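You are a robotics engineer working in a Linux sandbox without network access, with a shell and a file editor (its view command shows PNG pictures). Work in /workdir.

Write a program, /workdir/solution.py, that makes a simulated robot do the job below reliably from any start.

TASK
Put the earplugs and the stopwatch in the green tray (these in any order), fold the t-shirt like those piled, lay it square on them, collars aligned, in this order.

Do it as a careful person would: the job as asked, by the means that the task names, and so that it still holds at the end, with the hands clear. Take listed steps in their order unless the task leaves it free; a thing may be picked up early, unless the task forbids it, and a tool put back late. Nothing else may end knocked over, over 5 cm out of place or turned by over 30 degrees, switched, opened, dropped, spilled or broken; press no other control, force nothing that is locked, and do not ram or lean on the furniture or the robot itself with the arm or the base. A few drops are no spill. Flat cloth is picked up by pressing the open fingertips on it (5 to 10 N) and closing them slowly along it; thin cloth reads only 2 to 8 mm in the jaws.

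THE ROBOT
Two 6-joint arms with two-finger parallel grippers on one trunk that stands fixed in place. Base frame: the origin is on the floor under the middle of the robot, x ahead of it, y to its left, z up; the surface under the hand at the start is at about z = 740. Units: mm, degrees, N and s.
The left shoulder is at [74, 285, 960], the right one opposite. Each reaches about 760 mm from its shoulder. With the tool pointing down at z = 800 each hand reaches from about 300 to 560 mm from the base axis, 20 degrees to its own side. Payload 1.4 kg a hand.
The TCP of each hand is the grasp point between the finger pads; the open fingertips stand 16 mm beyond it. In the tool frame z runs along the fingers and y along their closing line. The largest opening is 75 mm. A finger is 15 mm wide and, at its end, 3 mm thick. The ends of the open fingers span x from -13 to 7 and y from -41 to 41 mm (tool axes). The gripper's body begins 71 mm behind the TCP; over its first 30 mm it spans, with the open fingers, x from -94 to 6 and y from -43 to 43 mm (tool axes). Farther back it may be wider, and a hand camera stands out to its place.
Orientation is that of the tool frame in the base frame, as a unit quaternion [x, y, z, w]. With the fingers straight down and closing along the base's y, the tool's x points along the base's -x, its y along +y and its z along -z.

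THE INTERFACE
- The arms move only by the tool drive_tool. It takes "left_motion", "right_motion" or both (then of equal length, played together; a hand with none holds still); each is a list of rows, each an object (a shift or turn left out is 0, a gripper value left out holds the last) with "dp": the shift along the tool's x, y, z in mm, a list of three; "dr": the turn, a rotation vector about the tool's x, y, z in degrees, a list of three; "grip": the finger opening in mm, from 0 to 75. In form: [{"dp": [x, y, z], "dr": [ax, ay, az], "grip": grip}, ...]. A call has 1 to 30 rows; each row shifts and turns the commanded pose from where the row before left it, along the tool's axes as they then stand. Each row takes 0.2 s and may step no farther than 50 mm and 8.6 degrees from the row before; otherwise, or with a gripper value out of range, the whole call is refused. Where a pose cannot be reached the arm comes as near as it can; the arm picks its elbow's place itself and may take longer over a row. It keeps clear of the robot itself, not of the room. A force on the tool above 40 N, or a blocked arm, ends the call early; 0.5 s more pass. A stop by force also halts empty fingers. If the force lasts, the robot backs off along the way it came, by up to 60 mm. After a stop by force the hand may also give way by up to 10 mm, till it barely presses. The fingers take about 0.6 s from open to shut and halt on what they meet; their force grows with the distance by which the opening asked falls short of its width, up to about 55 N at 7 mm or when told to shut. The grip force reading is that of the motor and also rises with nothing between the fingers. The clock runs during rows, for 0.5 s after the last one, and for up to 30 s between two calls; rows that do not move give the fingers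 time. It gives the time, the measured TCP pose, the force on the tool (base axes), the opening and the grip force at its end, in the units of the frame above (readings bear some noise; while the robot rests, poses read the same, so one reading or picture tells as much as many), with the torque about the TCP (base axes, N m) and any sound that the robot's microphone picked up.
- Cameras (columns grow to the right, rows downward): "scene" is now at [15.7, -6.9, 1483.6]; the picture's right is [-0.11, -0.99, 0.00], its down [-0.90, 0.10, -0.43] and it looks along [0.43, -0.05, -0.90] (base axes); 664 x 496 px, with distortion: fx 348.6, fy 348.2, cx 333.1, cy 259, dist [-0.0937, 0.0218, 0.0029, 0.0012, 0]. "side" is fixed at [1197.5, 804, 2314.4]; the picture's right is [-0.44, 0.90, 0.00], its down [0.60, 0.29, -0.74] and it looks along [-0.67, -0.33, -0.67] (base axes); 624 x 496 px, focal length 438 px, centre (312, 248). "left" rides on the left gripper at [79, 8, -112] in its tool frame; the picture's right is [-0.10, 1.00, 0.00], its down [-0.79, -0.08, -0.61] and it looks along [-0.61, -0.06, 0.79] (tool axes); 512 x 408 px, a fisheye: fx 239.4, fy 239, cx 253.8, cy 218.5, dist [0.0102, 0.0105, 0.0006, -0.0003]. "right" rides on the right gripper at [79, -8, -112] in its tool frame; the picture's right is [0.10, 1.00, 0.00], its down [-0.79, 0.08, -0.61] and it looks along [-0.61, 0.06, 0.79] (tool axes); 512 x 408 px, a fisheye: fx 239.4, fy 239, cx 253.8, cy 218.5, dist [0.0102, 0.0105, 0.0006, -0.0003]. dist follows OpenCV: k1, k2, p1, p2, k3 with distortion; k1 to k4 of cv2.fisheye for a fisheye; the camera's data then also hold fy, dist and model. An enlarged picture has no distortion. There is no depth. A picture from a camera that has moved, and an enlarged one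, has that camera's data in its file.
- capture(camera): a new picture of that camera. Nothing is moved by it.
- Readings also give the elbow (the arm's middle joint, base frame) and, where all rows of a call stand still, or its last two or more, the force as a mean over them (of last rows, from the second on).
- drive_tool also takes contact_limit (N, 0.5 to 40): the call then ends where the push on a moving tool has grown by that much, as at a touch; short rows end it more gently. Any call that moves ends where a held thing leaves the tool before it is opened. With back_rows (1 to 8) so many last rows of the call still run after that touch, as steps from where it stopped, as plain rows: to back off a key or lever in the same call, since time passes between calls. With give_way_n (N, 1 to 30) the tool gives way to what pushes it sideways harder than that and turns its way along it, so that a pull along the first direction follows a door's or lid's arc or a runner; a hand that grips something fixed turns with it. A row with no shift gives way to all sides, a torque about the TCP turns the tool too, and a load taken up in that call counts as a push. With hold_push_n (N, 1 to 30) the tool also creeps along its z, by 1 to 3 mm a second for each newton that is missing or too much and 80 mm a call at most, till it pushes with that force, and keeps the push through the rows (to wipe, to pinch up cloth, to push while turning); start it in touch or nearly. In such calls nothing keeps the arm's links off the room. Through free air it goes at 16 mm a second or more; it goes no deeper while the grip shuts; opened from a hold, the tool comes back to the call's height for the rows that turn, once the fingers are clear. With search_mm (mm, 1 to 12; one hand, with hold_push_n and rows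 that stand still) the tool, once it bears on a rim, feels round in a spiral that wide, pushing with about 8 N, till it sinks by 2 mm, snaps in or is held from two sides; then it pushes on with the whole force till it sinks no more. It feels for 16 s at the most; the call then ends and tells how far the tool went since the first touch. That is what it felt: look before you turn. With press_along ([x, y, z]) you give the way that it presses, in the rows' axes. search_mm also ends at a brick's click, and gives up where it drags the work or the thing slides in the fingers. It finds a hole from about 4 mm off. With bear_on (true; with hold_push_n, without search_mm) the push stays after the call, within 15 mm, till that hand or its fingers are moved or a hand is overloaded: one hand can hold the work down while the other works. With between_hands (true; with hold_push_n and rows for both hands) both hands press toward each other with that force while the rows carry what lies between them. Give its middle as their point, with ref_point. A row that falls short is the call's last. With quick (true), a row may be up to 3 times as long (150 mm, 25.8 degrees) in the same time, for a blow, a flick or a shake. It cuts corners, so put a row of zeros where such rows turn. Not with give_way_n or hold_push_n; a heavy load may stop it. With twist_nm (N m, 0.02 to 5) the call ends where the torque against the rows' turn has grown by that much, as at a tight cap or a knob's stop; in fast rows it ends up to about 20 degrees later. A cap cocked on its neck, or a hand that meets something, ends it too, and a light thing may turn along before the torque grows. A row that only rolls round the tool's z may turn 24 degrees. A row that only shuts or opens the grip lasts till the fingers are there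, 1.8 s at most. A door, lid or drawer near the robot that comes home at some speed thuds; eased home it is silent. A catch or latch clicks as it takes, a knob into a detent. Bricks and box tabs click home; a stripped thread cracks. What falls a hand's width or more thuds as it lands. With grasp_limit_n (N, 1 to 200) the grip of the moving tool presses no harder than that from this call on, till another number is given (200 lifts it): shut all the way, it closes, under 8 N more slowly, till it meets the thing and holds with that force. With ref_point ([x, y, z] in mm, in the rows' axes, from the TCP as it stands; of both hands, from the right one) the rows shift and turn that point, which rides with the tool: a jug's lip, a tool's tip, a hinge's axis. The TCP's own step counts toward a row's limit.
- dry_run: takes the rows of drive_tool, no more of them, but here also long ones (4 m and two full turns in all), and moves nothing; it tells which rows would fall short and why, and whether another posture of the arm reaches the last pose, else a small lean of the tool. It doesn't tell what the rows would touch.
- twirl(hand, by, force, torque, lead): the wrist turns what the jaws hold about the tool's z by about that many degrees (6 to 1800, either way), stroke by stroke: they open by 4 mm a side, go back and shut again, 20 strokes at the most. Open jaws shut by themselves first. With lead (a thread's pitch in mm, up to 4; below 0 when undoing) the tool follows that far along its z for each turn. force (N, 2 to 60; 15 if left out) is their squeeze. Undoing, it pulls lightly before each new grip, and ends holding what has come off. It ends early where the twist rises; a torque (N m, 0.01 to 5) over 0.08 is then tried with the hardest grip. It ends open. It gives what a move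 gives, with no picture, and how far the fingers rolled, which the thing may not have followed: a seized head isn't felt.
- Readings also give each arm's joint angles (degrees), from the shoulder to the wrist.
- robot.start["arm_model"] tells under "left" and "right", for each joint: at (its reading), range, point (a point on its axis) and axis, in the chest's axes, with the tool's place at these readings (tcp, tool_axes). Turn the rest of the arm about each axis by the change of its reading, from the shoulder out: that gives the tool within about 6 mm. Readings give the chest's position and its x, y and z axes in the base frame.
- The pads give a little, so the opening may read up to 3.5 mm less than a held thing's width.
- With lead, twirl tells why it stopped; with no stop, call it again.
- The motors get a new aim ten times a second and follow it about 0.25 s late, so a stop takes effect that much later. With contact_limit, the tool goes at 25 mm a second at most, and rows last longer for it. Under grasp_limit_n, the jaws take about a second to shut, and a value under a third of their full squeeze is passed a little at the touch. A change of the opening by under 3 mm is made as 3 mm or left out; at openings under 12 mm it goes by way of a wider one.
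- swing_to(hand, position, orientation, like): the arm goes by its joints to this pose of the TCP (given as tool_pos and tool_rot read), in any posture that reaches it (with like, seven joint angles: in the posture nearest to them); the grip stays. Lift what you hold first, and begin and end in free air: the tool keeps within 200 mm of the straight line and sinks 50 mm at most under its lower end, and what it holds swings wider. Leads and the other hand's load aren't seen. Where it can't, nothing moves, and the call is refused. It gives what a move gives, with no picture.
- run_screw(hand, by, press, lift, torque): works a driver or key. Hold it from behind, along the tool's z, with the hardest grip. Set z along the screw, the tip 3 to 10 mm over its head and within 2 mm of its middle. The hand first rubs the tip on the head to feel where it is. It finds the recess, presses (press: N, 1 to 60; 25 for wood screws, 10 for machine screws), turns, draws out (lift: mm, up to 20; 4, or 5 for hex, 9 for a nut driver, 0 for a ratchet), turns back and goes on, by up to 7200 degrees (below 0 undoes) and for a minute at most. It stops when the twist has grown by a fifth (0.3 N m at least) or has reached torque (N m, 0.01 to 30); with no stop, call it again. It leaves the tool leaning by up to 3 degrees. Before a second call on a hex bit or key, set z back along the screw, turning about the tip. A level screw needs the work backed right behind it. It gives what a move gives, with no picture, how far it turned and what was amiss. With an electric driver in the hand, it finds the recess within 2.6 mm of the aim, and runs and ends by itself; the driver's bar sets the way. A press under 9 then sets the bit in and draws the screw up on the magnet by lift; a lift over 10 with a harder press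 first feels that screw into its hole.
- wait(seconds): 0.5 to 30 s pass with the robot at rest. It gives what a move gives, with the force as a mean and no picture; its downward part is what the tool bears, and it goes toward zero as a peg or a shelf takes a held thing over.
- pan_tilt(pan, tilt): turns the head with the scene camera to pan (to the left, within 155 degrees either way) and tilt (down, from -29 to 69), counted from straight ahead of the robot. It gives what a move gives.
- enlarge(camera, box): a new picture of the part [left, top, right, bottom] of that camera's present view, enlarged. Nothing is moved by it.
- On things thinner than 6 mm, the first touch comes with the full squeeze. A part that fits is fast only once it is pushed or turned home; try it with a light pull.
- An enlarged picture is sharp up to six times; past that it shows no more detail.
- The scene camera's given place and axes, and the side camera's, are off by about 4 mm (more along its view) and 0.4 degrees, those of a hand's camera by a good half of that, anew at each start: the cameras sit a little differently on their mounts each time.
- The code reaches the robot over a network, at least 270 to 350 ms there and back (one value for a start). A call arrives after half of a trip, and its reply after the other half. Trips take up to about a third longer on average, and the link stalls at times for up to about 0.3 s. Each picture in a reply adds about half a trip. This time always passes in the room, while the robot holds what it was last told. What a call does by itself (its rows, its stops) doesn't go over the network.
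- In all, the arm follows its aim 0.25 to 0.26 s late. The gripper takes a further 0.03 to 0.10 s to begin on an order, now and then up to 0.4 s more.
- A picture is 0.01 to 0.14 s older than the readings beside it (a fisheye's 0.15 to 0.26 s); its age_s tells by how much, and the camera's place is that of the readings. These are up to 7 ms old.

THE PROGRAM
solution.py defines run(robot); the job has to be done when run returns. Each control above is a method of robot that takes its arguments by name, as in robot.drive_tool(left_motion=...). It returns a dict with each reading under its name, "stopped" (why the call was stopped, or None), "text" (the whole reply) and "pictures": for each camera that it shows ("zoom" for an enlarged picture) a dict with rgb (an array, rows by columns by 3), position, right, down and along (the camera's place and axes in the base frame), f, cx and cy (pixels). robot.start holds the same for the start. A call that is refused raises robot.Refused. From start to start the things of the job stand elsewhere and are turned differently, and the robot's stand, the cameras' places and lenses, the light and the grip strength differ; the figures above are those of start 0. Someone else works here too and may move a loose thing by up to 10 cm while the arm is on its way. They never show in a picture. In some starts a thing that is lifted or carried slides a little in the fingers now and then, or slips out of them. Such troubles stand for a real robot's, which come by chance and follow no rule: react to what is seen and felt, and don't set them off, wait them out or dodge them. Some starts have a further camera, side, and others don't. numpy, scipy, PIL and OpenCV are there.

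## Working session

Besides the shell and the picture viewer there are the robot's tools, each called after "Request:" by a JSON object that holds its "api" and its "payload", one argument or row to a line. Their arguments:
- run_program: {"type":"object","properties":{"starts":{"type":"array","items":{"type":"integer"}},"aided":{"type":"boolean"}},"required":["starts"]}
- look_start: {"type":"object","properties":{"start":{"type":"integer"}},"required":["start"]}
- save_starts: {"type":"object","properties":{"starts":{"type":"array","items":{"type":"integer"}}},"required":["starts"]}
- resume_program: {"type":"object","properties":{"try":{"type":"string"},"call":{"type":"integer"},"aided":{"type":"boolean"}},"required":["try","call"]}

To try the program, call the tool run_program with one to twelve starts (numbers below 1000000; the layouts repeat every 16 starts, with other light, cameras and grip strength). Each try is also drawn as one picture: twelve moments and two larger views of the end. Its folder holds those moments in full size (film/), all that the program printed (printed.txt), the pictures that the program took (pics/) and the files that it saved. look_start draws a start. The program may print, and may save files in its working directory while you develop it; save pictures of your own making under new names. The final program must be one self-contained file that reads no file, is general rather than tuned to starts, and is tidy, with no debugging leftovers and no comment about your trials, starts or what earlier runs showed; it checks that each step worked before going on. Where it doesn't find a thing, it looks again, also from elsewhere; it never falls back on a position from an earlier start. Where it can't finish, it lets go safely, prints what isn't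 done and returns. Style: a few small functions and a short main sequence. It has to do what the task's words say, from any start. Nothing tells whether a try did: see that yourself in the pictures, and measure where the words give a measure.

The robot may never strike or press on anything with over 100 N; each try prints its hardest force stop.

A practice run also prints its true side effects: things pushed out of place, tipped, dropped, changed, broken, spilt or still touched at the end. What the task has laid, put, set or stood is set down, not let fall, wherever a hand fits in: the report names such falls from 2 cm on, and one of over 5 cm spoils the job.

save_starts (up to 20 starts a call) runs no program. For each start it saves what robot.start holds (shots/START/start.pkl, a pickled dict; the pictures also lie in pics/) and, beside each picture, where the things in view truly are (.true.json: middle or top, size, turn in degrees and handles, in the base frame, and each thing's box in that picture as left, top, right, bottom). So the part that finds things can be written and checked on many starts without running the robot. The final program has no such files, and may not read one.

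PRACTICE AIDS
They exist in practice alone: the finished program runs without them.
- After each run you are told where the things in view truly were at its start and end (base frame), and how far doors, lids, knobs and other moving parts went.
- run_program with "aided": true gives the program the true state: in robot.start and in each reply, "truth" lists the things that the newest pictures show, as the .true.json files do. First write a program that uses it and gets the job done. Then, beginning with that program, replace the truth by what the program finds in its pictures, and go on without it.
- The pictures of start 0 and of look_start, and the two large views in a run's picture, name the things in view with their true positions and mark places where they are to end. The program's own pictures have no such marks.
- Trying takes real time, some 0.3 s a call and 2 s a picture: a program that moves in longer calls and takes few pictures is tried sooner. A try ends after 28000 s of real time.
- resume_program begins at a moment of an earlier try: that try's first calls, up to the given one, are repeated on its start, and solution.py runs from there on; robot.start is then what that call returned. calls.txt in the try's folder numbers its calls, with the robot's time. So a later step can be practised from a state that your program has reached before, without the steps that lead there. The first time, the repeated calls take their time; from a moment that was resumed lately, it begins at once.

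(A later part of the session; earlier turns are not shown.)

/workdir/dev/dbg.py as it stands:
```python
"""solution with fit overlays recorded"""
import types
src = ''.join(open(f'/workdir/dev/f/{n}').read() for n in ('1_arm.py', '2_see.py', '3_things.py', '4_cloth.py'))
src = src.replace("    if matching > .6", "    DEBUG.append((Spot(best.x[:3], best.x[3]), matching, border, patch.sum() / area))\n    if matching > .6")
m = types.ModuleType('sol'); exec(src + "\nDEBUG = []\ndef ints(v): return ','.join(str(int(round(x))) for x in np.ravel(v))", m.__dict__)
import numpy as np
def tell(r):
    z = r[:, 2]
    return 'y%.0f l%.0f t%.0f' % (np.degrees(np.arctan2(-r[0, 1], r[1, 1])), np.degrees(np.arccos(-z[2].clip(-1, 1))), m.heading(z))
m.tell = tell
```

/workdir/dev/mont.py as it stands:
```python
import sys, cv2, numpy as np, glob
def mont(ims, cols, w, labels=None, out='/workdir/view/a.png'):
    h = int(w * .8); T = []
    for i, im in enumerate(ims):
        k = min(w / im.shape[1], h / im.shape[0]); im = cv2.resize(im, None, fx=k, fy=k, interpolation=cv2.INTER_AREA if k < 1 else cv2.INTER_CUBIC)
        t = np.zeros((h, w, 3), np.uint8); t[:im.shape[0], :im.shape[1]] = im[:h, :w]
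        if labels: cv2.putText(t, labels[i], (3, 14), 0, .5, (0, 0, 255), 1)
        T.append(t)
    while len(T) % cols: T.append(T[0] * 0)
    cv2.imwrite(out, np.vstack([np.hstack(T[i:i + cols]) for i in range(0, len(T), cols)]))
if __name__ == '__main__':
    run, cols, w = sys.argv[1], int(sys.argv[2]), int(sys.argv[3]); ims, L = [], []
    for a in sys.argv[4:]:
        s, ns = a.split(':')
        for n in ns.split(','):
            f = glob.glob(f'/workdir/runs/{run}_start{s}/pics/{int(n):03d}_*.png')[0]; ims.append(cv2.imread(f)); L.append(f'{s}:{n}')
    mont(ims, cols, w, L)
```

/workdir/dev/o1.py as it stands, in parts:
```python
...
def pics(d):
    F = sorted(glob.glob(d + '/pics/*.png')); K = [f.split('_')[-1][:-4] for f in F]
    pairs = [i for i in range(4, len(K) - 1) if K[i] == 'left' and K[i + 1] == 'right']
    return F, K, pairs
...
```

View /workdir/view/a.png

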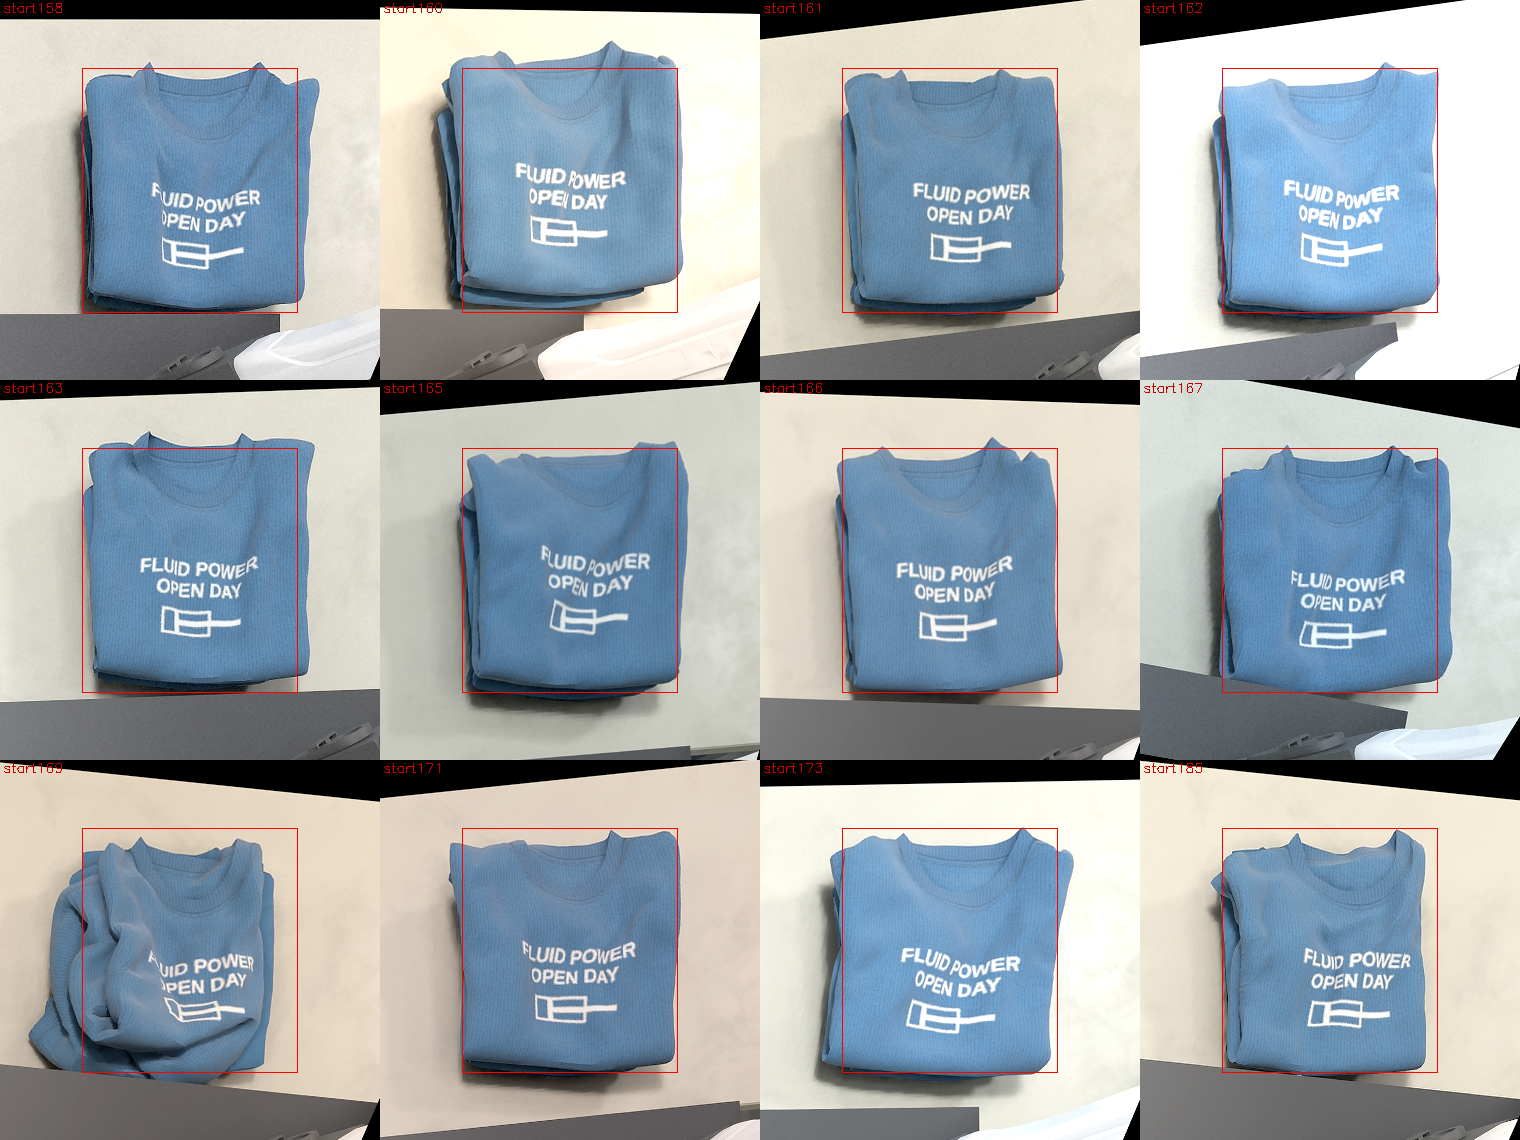

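```bash
cd /workdir/dev; python o1.py 043 044 045 | awk '{print $0, "L" $2%16}' | sort -k15 | cut -c1-140; python - <<'E'
import glob, cv2
from mont import mont
from o1 import pics
ims, L = [], []
for d in ('045_start169', '040_start137', '045_start185', '045_start166'):
    F, K, pairs = pics('/workdir/runs/' + d); c, k = pairs[-2], pairs[-1]
    for f in (F[c + 3], F[c + 4], F[k - 3], F[k], F[k + 1]):
        im = cv2.imread(f)
        if 'zoom' in f: h, w = im.shape[:2]; im = im[int(h * .33):int(h * .87), int(w * .22):int(w * .66)]
        else: im = im[:300, 60:440]
        ims.append(im); L.append(d[-8:] + ' ' + f[-13:-4])
mont(ims, 5, 390, L)
E
```

```text
044 731021 u  2 hem1 320,70,-124    hem2 314,71,-127    top 311,77,-133    fold 72,-127    off  -0 along  -3 L13
043 157 u -0 hem1 326,71,-149    hem2 322,72,-150    top 317,80,-147    fold 73,-137    off   5 along  -4 L13
044 731015 u  3 hem1 311,82,-127    hem2 306,84,-133    top 302,90,-131    fold 94,-118    off   4 along  -5 L7
045 162 u  1 hem1 307,65,-125    hem2 300,65,-127    top 294,70,-141    fold 68,-132    off  -5 along  -6 L2
045 167 u -0 hem1 302,83,-145    hem2 300,87,-145    top 293,86,-157    fold 84,-141    off  -7 along  -7 L7
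043 145 u  4 hem1 292,131,-81    hem2 289,134,-82    top 281,125,-102   fold 117,-98    off -14 along  -8 L1
045 158 u  2 hem1 305,74,-135    hem2 294,80,-130    top 286,82,-143    fold 77,-131    off  -5 along  -8 L14
044 500016 u  2 hem1 319,78,-135    hem2 313,86,-135    top 304,87,-148    fold 83,-138    off  -6 along  -9 L0
045 161 u  2 hem1 296,119,-70    hem2 284,117,-77    top 275,118,-88    fold 105,-92    off  -5 along  -9 L1
045 163 u  1 hem1 303,130,-85    hem2 298,127,-86    top 290,125,-100   fold 112,-103   off  -8 along  -9 L3
044 500008 u  1 hem1 314,115,-89    hem2 307,119,-98    top 298,117,-110   fold 115,-97    off  -7 along  -9 L8
043 154 u  3 hem1 310,137,-76    hem2 305,139,-78    top 296,135,-90    fold 121,-88    off  -8 along -10 L10
043 152 u  4 hem1 298,93,-106    hem2 295,94,-107    top 284,86,-134    fold 85,-121    off -17 along -12 L8
044 731020 u  2 hem1 336,84,-122    hem2 322,86,-120    top 308,88,-135    fold 87,-123    off  -6 along -13 L12
043 151 u  1 hem1 304,81,-130    hem2 303,83,-129    top 290,86,-143    fold 85,-131    off  -5 along -13 L7
043 155 u  2 hem1 311,131,-78    hem2 305,131,-80    top 291,126,-94    fold 116,-86    off  -9 along -14 L11
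043 156 u  1 hem1 338,88,-116    hem2 322,90,-117    top 309,93,-131    fold 82,-127    off  -5 along -14 L12
044 500014 u -0 hem1 308,96,-135    hem2 305,98,-135    top 290,105,-136   fold 106,-118   off   3 along -15 L14
043 146 u -1 hem1 308,74,-144    hem2 304,74,-144    top 289,80,-144    fold 80,-133    off   3 along -15 L2
045 185 u  3 hem1 342,112,-73    hem2 298,100,-95    top 283,109,-99    fold 120,-76    off   2 along -15 L9
045 171 u  3 hem1 320,114,-99    hem2 315,117,-98    top 299,120,-109   fold 109,-103   off  -4 along -16 L11
044 731017 u  1 hem1 341,123,-80    hem2 322,116,-88    top 306,121,-100   fold 125,-82    off  -4 along -16 L9
045 160 u  2 hem1 325,83,-127    hem2 313,87,-129    top 297,87,-137    fold 75,-139    off  -4 along -17 L0
045 169 u -1 hem1 331,110,-59    hem2 268,87,-93     top 250,117,-99    fold 131,-63    off  12 along -18 L9
045 173 u  3 hem1 309,75,-144    hem2 304,75,-144    top 284,80,-141    fold 79,-133    off   3 along -20 L13
045 166 u  3 hem1 312,123,-81    hem2 301,127,-81    top 282,119,-99    fold 106,-99    off -13 along -20 L6
044 731008 u -0 hem1 322,75,-135    hem2 317,78,-138    top 295,90,-138    fold 80,-130    off   6 along -22 L0
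044 500015 u  1 hem1 325,106,-93    hem2 321,106,-98    top 298,105,-111   fold 104,-99    off  -8 along -22 L15
043 148 u  2 hem1 333,98,-107    hem2 328,99,-110    top 307,101,-119   fold 92,-109    off  -4 along -22 L4
043 150 u  0 hem1 326,130,-72    hem2 319,130,-75    top 296,120,-92    fold 114,-86    off -14 along -22 L6
044 731018 u  3 hem1 319,133,-75    hem2 313,134,-76    top 290,129,-97    fold 114,-91    off -13 along -23 L10
043 153 u  0 hem1 334,104,-97    hem2 318,103,-103   top 295,115,-103   fold 115,-86    off   6 along -23 L9
043 147 u  4 hem1 310,126,-80    hem2 301,125,-83    top 277,131,-95    fold 117,-88    off  -3 along -24 L3
044 500005 u  3 hem1 306,54,-109    hem2 294,54,-111    top 270,75,-138    fold 76,-127    off  -3 along -24 L5
044 500009 u  1 hem1 335,136,-58    hem2 322,134,-62    top 297,128,-82    fold 124,-65    off -13 along -25 L9
045 165 u  5 hem1 326,94,-122    hem2 316,98,-124    top 282,96,-128    fold 97,-114    off  -3 along -34 L5
```

View /workdir/view/a.png

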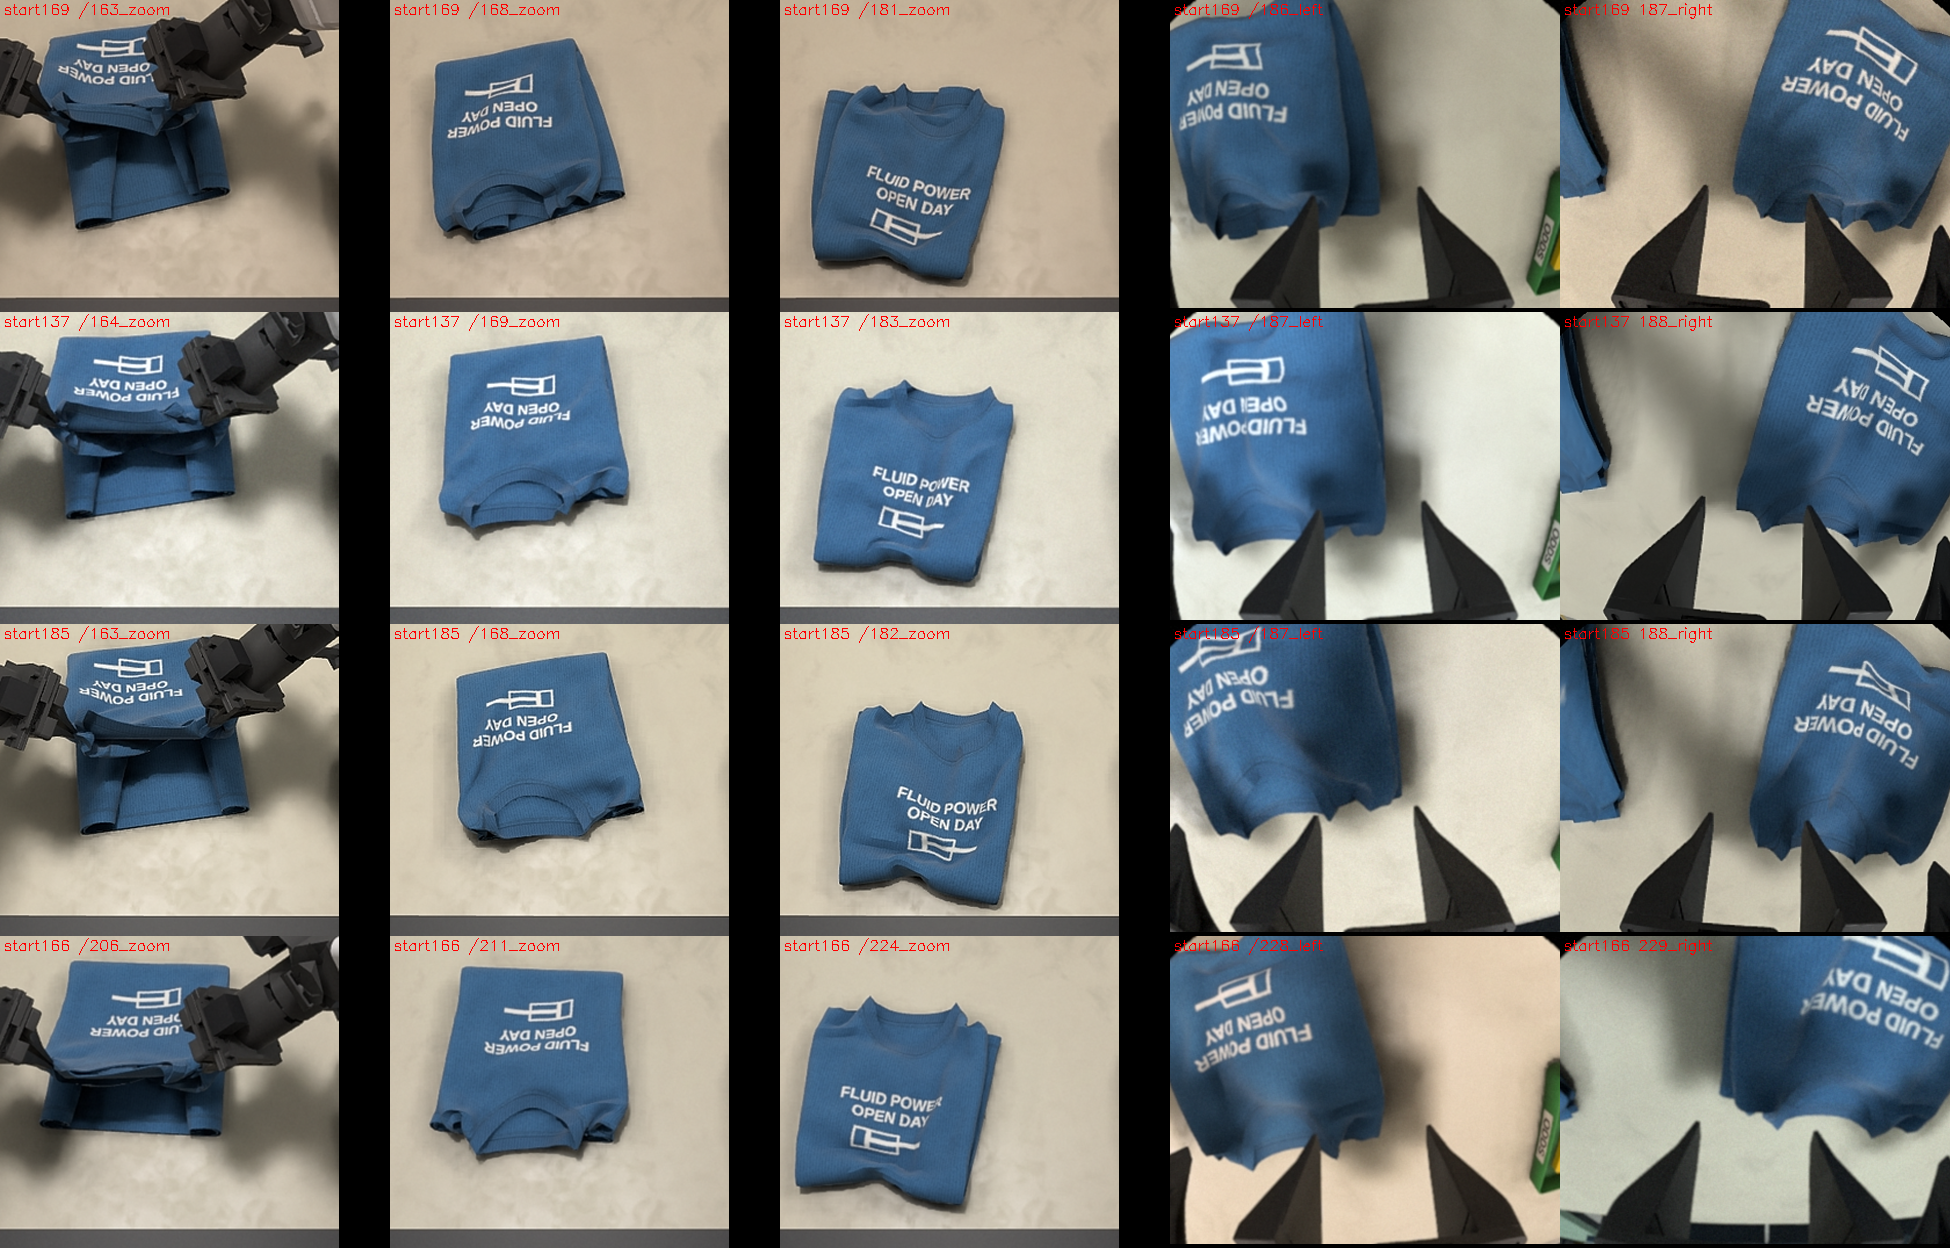

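```bash
cd /workdir/dev; cmp ../solution.py final_045.py && echo same; wc -l f/*.py; cat f/4_cloth.py
```

```text
same
  379 f/1_arm.py
  245 f/2_see.py
  227 f/3_things.py
  362 f/4_cloth.py
   70 f/9_debug.py
 1283 total
# ---------------------------------------------------------------- handling cloth

HALF_WIDTH = 104  # from the shirt's middle line to each lengthwise fold
ROLL = np.eye(6)[5]  # a slight roll keeps a row from waiting for the fingers


def stances(held, outs, yaws, opening):
    """Orientations with level fingertips and well bent elbows that face about yaws, or else close along outs."""
    twist, lean = (grid.ravel() for grid in np.meshgrid(np.arange(-180., 180, 4), np.arange(-60., 61, 2)))
    askew = abs(twist if yaws else (twist + 90) % 180 - 90)
    rots, beside = {}, None
    for hand in 2 * list(held):
        options = tool((yaws[hand] if yaws else heading(outs[hand]) - 90) + twist, lean)
        q, price = strain(hand, held[hand] + outs[hand] * opening / 4, options, sink=28, beside=beside)
        best = np.argmin(price + np.hypot(3 * askew, lean) + .05 * abs(q[:, 5]) + 1.5 * np.maximum(55 - q[:, 2], 0))
        rots[hand], beside = options[best], q[best] if len(held) == 2 else None
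    return rots


def close_on(arms, at, hands, opening, stack):
    """Presses the open fingertips on the cloth and closes them slowly. at(hand, height, gap) gives the joint angles."""
    def pressed(force, gap=opening, roll=0):
        q = {h: at(h, 0, gap) for h in hands}
        return {h: landed[h] + q[h] + share * bearing(h, q[h], force) + roll * ROLL for h in hands}

    for share in (1, .85, .7):
        arms.go(*[{**{h: at(h, z + stack) for h in hands}, 'step': 30, 'grip': opening} for z in (60, 28)])
        arms.go({**{h: arms.steered(h, at(h, 16 + stack)) for h in hands}, 'rows': 2})
        landed = {h: arms.steered(h, at(h, -3)) - at(h, 0) for h in hands}
        if arms.go(*[{**pressed(force), 'rows': 2} for force in (0, 3, 8)], {'rows': 1}):
            break
    gaps = [*np.linspace(opening, 13, int(opening / 7) + 1)[1:], 0, 0, 0]
    if not arms.go(*[{**pressed(8, max(gap - 4, 6), .3 * (-1) ** i), 'grip': gap} for i, gap in enumerate(gaps)]):
        arms.go({**pressed(3, 6), 'grip': 0, 'rows': 4})


def pinch(arms, outline, held, outs, opening, yaws=None, sweep=0, stack=0, least=1):
    """Pinches an edge: one fingertip presses on held, the other comes in from the side outs. Gives the hands' errors.

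    The inner fingertip stands higher by stack and stays in place if sweep is 1. A hand whose grip reads less than
    least tries again, deeper in and on a stack also steeper, and its entry in held follows.
    """
    hands, rots = list(held), stances(held, outs, yaws, opening)
    spots = {h: held[h] + outs[h] * opening / 2 for h in hands}
    arms.travel(postures({h: spots[h] + UP * 90 for h in hands}, rots), grip=opening)
    level, trust = (CLOTH + 11, .7) if stack else (CLOTH + 2, 1)
    errors = {h: trust * hand_error(arms, h, outline, level) for h in hands}
    touch = {h: spots[h] - errors[h][:3] + UP * (1 + 9 * abs(rots[h][2, 0]) + stack / 3) for h in hands}
    for h in hands:
        beside = solve(other(h), touch[other(h)], rots[other(h)]) if len(hands) == 2 else None
        righted = turn(-.7 * errors[h][3:]) @ rots[h]
        rots[h] = nearest(h, touch[h], righted, level=True, opening=opening, sink=28, margin=3, beside=beside)

    def at(h, z, gap=opening):
        tilt = turn(left_of(outs[h]), np.degrees(np.arcsin(stack / max(gap, 22))))
        return solve(h, touch[h] + UP * z - outs[h] * sweep * (opening - gap) / 2, tilt @ rots[h])

    close_on(arms, at, hands, opening, stack)
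    for deeper in (13, 6, 5) if stack else (9, 7):
        weak = [h for h in hands if arms.gap(h) < least]
        if not weak:
            break
        arms.go(*[{**{h: arms.steered(h, at(h, 4, gap)) for h in weak}, 'grip': gap, 'rows': 2}
                  for gap in (16, opening / 2, opening)])
        for h in weak:
            touch[h], held[h] = touch[h] - outs[h] * deeper + UP * stack / 2, held[h] - outs[h] * deeper
            rots[h] = turn(left_of(outs[h]), stack) @ rots[h]
        close_on(arms, at, weak, opening, stack)
    check_grip(arms, {h: [touch[h] + UP * 10] for h in hands})
    return {h: errors[h][:3] for h in hands}


def check_grip(arms, ways):
    """If one of the hands holds no cloth, they go back down their ways, let go and park."""
    if any(arms.gap(hand) <= .6 for hand in ways):
        arms.follow({h: way[::-1] for h, way in ways.items()}, step=25)
        release(arms, {h: SIDES[h] * Y * 12 for h in ways})
        arms.park(ways)
        raise Missed


def release(arms, aways, opening=35, rise=10):
    """Opens the fingers on the laid cloth, draws each hand off along its way and lifts it."""
    tips = {h: arms.pose(h)[0] for h in aways}
    ways = {h: [tips[h] + away + UP * rise, tips[h] + 1.3 * away + UP * 90] for h, away in aways.items()}
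    off, up = arms.path(ways, opening=opening)
    loose = {h: arms.aim[h] + .5 * ROLL for h in aways}
    arms.go({**loose, 'grip': 16, 'rows': 2}, {**off, 'grip': opening, 'step': 18}, up)


def arc(start, end, height, count=8):
    t = np.radians(np.linspace(0, 180, count + 1)[1:])[:, None]
    return start + (end - start) * (1 - np.cos(t)) / 2 + UP * height * np.sin(t)


def abreast(way, across, errors):
    """The ways of two hands that go on either side of a middle way."""
    return {h: np.array(way) + side * np.array(across) - errors[h] for h, side in SIDES.items()}


# ---------------------------------------------------------------- folding

def draw_near(arms, outline, hem, u, sweep=0):
    """Draws the shirt by its hem toward the robot, so that the hands reach the collar."""
    v = left_of(u)
    outs = {h: side * v for h, side in SIDES.items()}
    held = {h: rim(outline, u, outs[h], hem @ u + 52) - outs[h] * 22 for h in SIDES}
    errors = pinch(arms, outline, held, outs, 40, dict.fromkeys(SIDES, heading(u)), sweep)
    middle, across = (held['left'] + held['right']) / 2, (held['left'] - held['right']) / 2 + 20 * (1 - sweep) * v
    way = [middle + UP * 12, middle + UP * 14 - u * (hem[0] - PLATE_FRONT - 21)]
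    arms.follow(abreast(way, across, errors), step=20)
    release(arms, {h: outs[h] * 10 for h in SIDES})
    arms.park(SIDES)


def fold_sleeve(arms, hand, outline, flat):
    """Turns one side of the shirt over onto its back, by the cuff."""
    side = SIDES[hand]
    w = side * left_of(flat.u)
    out, cuff = unit(heading(w) + 28 * side), extreme(GRID[outline], .26 * flat.u + w)
    held = cuff + side * left_of(out) * 24 - out * 24
    error = pinch(arms, with_hem(outline, flat), {hand: held}, {hand: out}, 40)[hand]
    flap = (held - cuff) @ w + flat.span - HALF_WIDTH
    way = arc(held + out * 20, held - w * (2 * flap - 5) + flat.u * 11 + UP * 18, .52 * flap - 9)
    arms.follow({hand: way - error}, end={hand: turn(UP, -45 * side) @ arms.pose(hand)[1]})
    release(arms, {hand: 0 * w}, rise=25)
    arms.park([hand])


def fold_corner(arms, hand, outline, flat, corner, line):
    """Turns in a corner of the hem that hasn't come along with the sleeve."""
    u = flat.u
    w = SIDES[hand] * left_of(u)
    held = rim(outline, u, w, max(corner @ u + 14, np.array([PLATE_FRONT + 64, corner[1], 0]) @ u)) - w * 22
    error = pinch(arms, with_hem(outline, flat), {hand: held}, {hand: w}, 40)[hand]
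    along = max(flat.hem @ u + 30, np.array([PLATE_FRONT + 62, flat.hem[1], 0]) @ u)
    end = at_z(u * along + w * (line - 63), CLOTH + 18)
    arms.follow({hand: arc(held + w * 20, end, 45, 6) - error})
    release(arms, {hand: 0 * w}, rise=25)
    arms.park([hand])


def fold_side(arms, hand, outline, flat, pile):
    """Folds one side in, till its edge is straight. Gives the new outline."""
    u = flat.u
    w = SIDES[hand] * left_of(u)
    for _ in range(4):
        points = GRID[outline]
        line = np.median([rim(outline, u, w, flat.hem @ u + along) @ w for along in range(280, 460, 20)])
        corner = extreme(points[points @ u[:2] < flat.hem @ u + 170], w)
        with suppress(Missed):
            if line - flat.hem @ w > HALF_WIDTH + 55:
                fold_sleeve(arms, hand, outline, flat)
            elif corner @ w - line > 22:
                fold_corner(arms, hand, outline, flat, corner, line)
            else:
                break
        outline = find_shirt(arms, pile)
    return outline


def fold_collar(arms, outline, top, u, pile):
    """Lifts the strip by its shoulders and turns it over, so that the collar lands on the hem."""
    v, yaw, down = left_of(u), heading(u), 35
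    outs = {h: unit(yaw + side * 55) for h, side in SIDES.items()}
    held = {h: rim(outline, u, side * v, top @ u - down) - side * v * 27 for h, side in SIDES.items()}
    yaws = {h: yaw - side * 35 for h, side in SIDES.items()}
    errors = pinch(arms, outline, held, outs, 46, yaws, sweep=.8, least=1.6)
    middle, across = (held['left'] + held['right']) / 2, v * ((held['left'] - held['right']) @ v / 2 + 4)
    flap, high = SHIRT_LENGTH / 2 - down + 7, 88

    def inward(twist, lean, toward):
        return {h: leaning(yaw - side * twist, lean, yaw - side * toward) for h, side in SIDES.items()}

    def lying():
        seen = np.any(cloth_patches(arms.look(*SHIRT_PLACE), pile, CLOTH + 2), 0)
        return seen, -end_line(seen, middle, -u)

    def over(places):
        hinge = at_z(u * (max(hem, PLATE_FRONT + 51) + down - 19 + flap) + v * (middle @ v + shift))
        return abreast([hinge + u * x + UP * z for x, z in places], across, {h: .6 * errors[h] for h in SIDES})

    up = abreast([middle + u * x + UP * z for x, z in ((5, 20), (25, 70), (45, 125))], across, errors)
    arms.follow(up, end=inward(65, 55, 60), step=30)
    check_grip(arms, up)
    seen, hem = lying()
    shift = np.clip(np.mean([rim(seen, u, side * v, hem + 40) @ v for side in (1, -1)]) - middle @ v, -28, 28)
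    slope = np.arcsin(high / flap)
    arms.follow(over([(130, 85), (80, 75), (30, 72), (-20, 75)]), end=inward(105, 62, 90), step=30)
    check_grip(arms, up)
    flat_hands = inward(112, 46, 100)
    taut = [(-70, 85), (-115, high + 2), (-155, high + 8), (-flap * np.cos(slope), high + 8)]
    arms.follow(over(taut), end=flat_hands, step=30)
    slid = np.clip(hem - lying()[1], 0, 50)
    hem -= slid
    slopes = slope * np.array([1.1 if slid > 8 else .9, .66, .33, 0])
    arms.follow(over([(-flap * np.cos(t), max(24, 8 + flap * np.sin(t))) for t in slopes]), end=flat_hands, step=25)
    release(arms, {h: side * v * 12 - u * 18 for h, side in SIDES.items()}, 36, 5)
    arms.park(SIDES)


def fold_in_half(arms, outline, pile):
    """Folds the strip in half, after drawing it nearer if a shoulder lies at the end of a hand's reach."""
    for _ in range(5):
        top, u, _ = long_axis(outline, X, .1, .88)
        far = max(distance(top + side * HALF_WIDTH * left_of(u), BASE[h]) for h, side in SIDES.items())
        hem = top - u * SHIRT_LENGTH
        with suppress(Missed):
            if far > REACH - 72 and hem[0] > PLATE_FRONT + 33:
                draw_near(arms, outline, hem, u, sweep=.8)
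            else:
                fold_collar(arms, outline, top, u, pile)
        outline = find_shirt(arms, pile)
        if np.ptp(GRID[outline] @ u[:2]) < .75 * SHIRT_LENGTH:
            return
    raise Unfinished('the shirt does not stay folded in half')


def fold_shirt(arms, pile):
    """Folds the face-down shirt: both sides onto its back, then in half."""
    for tries_left in (2, 1, 0):
        outline = find_shirt(arms, pile)
        flat = flat_frame(outline)
        if flat.hem[0] <= PLATE_FRONT + 41 or not tries_left:
            break
        with suppress(Missed):
            draw_near(arms, outline, flat.hem, flat.u)
    for hand in SIDES:
        outline = fold_side(arms, hand, outline, flat, pile)
    if long_axis(outline, X, .1, .88)[2] > pile.width + 70:
        raise Unfinished('the sides do not stay folded')
    fold_in_half(arms, outline, pile)


# ---------------------------------------------------------------- laying it on the pile

def folded(arms, pile):
    """The folded shirt's outline and box. Its print lies toward the fold, away from the collar."""
    def spot(pic):
        patch = next(iter(cloth_patches(pic, pile, CLOTH + 11)), None)
        printed = None if patch is None else morph(solid(patch), cv2.MORPH_ERODE, 8) & ~patch
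        if printed is not None and printed.sum() > 50:
            return solid(patch), packet(solid(patch), heading(GRID[solid(patch)].mean(0) - GRID[printed].mean(0)))

    return search(arms, 'front of the folded t-shirt', spot, SHIRT_PLACE)


def swing_round(arms, outline, shirt):
    """Tows the folded shirt by its fold through a half circle, so that its collar points away from the robot."""
    u, lead, radius, last = -shirt.u, 150, 45, 205
    v = left_of(u)
    held = rim(outline, v, u, shirt.middle @ v) - u * 36
    error = pinch(arms, outline, {'left': held}, {'left': u}, 50, {'left': heading(u) - 100}, sweep=.7, stack=4)['left']
    axle = held - u * lead
    lane = np.clip(OBSTACLES[TRAY.name][0][1] - 375, axle[1], max(axle[1], 70))
    entry = at_z([PLATE_FRONT + 124 + lead, lane])
    poses = [(axle + (entry - axle) * share, heading(u)) for share in (0, .5, 1)]
    poses += [(entry + v * radius + unit(t - 90) * radius, t) for t in np.linspace(heading(u), last, 10)[1:]]
    poses += [(poses[-1][0] + unit(float(last)) * 30 + Y * 10, last)]
    way = [p + unit(float(t)) * lead + UP * 8 - error for p, t in poses]
    likes = []
    for tip, (_, t) in zip(way, poses):
        out, far = heading(tip - BASE['left']), distance(tip, BASE['left'])
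        likes.append(leaning(min(t - 95, out + 106), np.clip((far - 420) / 5, 0, 35), out))
    arms.follow({'left': way}, likes={'left': likes}, step=25)
    release(arms, {'left': -X * 5}, 40, 20)
    arms.park(['left'])


def carry(arms, outline, shirt, pile):
    """Takes both halves at the sides near the collar, lets the shirt hang, and lays it on the pile fold first."""
    u, v, to, last = shirt.u, left_of(shirt.u), pile.u, left_of(pile.u)
    outs = {h: side * v for h, side in SIDES.items()}
    rims = {h: rim(outline, u, outs[h], shirt.middle @ u + shirt.length / 2 - 64) for h in SIDES}
    bite = np.clip(((rims['left'] - rims['right']) @ v - 114) / 2, 44, 62)
    held = {h: rims[h] - outs[h] * bite for h in SIDES}
    errors = pinch(arms, outline, held, outs, bite + 12, dict.fromkeys(SIDES, heading(u)), sweep=1, stack=5, least=6.6)
    middle, half = (held['left'] + held['right']) / 2, (held['left'] - held['right']) @ v / 2 + 6
    hang = (middle - shirt.middle) @ u + shirt.length / 2
    end = pile.middle + to * (hang - shirt.length / 2 + 6) + last * ((middle - shirt.middle) @ v / 2 - 5)
    aloft = {h: errors[h] * [1, 1, .3] - UP * 12 * (h == 'left') for h in SIDES}  # the stretched left arm sags
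    too_far = np.linalg.norm(end + last * half + UP * 8 - aloft['left'] - BASE['left']) - REACH
    end += max(too_far, 0) * (Y - X / 3)
    slack = np.interp(too_far, (-170, 0), (3, 10))  # hands that roll outward have to part to keep the cloth taut

    def outward(pitch, left, right):
        rolls = {'left': -left, 'right': right}
        return {h: turn(UP, heading(to)) @ turn(X, rolls[h]) @ tool(0, pitch) for h in SIDES}

    def curve(foot, ahead, shares):
        return [foot - ahead * hang * x + UP * (hang * z + 20) for x, z in shares]

    landing = outward(25, 45, 25)
    drift = error_drift(arms, postures(abreast(end + UP * 20, (half + slack) * last, aloft), landing))
    lift = curve(middle, u, ((0, 0), (.12, .3), (.3, .58), (.5, .85), (.6, 1.2)))
    arms.follow(abreast(lift, v * half, errors), step=40)
    check_grip(arms, abreast(lift, v * half, errors))
    above = end - to * (hang - 5) + UP * (hang + 25)
    above += to * max(0, PLATE_FRONT + 28 + half * abs(last[0]) - above[0])
    shares = np.array([.15, .3, .45, .6, .8, .97, 1])
    over = [lift[-1] + (above - lift[-1]) * [share ** 3, share, share] + UP * 30 * (share < 1) for share in shares]
    swing = (heading(to) - heading(u)) * np.minimum(1, 1.5 * shares)
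    across = (half + slack * shares[:, None]) * unit(heading(v) + swing)
    ways = abreast(over, across, {h: aloft[h] + np.outer(shares, drift[h]) for h in SIDES})
    arms.go(*arms.path(ways, end=outward(10, 35, 12), step=30), {'rows': 3})
    droop = {h: ways[h][-1][2] - arms.pose(h)[0][2] for h in SIDES}
    levelling = np.outer([1, 1, .7, .4, 0, 0], UP * np.clip(droop['left'] - droop['right'], -16, 16) / 2)
    lay = curve(end, to, ((.88, .88), (.74, .76), (.55, .6), (.36, .41), (.17, .2), (0, 0)))
    ways = abreast(lay, (half + slack) * last + levelling, {h: aloft[h] + drift[h] for h in SIDES})
    arms.follow(ways, end=landing, step=30)
    release(arms, {'left': last * 30}, 34, 4 + 14 * abs(arms.pose('left')[1][2, 1]))
    release(arms, {'right': -last * 30}, 40, 4)
    arms.park(SIDES)


def lies_square(arms, pile):
    """Whether the pile, with the shirt on it, is smooth and still about as large and in the same place."""
    pic = arms.look(pile.middle, (200, 200))
    rgb = plan(pic, PILE_TOP + 14)
    seen = patches(solid(blue(rgb)) & solid(blue(plan(pic, CLOTH + 12))), 20000)
    if not seen or creased(rgb, seen[0]) > .055:
        return False
    top = packet(seen[0], heading(pile.u))
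    return distance(top.middle, pile.middle) <= 25 and top.length <= pile.length + 25 and top.width <= pile.width + 40


def lay_on_pile(arms, pile):
    """Turns the folded shirt the way the piled ones lie, lays it on them and checks how it has landed."""
    for _ in range(5):
        outline, shirt = folded(arms, pile)
        with suppress(Missed):
            if abs(heading(shirt.u)) > 125:
                swing_round(arms, outline, shirt)
                continue
            pile = find_pile(arms)
            carry(arms, outline, shirt, pile)
            if not cloth_patches(arms.look(*SHIRT_PLACE), pile, CLOTH + 2, 20000):
                break
    else:
        raise Unfinished('the shirt is still on the table')
    if not lies_square(arms, pile):
        raise Unfinished('the shirt does not lie smooth and square on the pile')


# ---------------------------------------------------------------- the job

STEPS = (('put the earplugs and the stopwatch in the tray', stow_things),
         ('fold the t-shirt', fold_shirt),
         ('lay it square on the pile', lay_on_pile))


def run(robot):
    arms, to_do = Arms(robot), list(STEPS)
    try:
        arms.clear_view()
        pile = find_pile(arms)
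        while to_do:
            to_do[0][1](arms, pile)
            to_do.pop(0)
    except Exception as trouble:
        print(f'Stopped: {trouble}. Not done: {"; ".join(name for name, _ in to_do)}.')
        arms.let_go()
```

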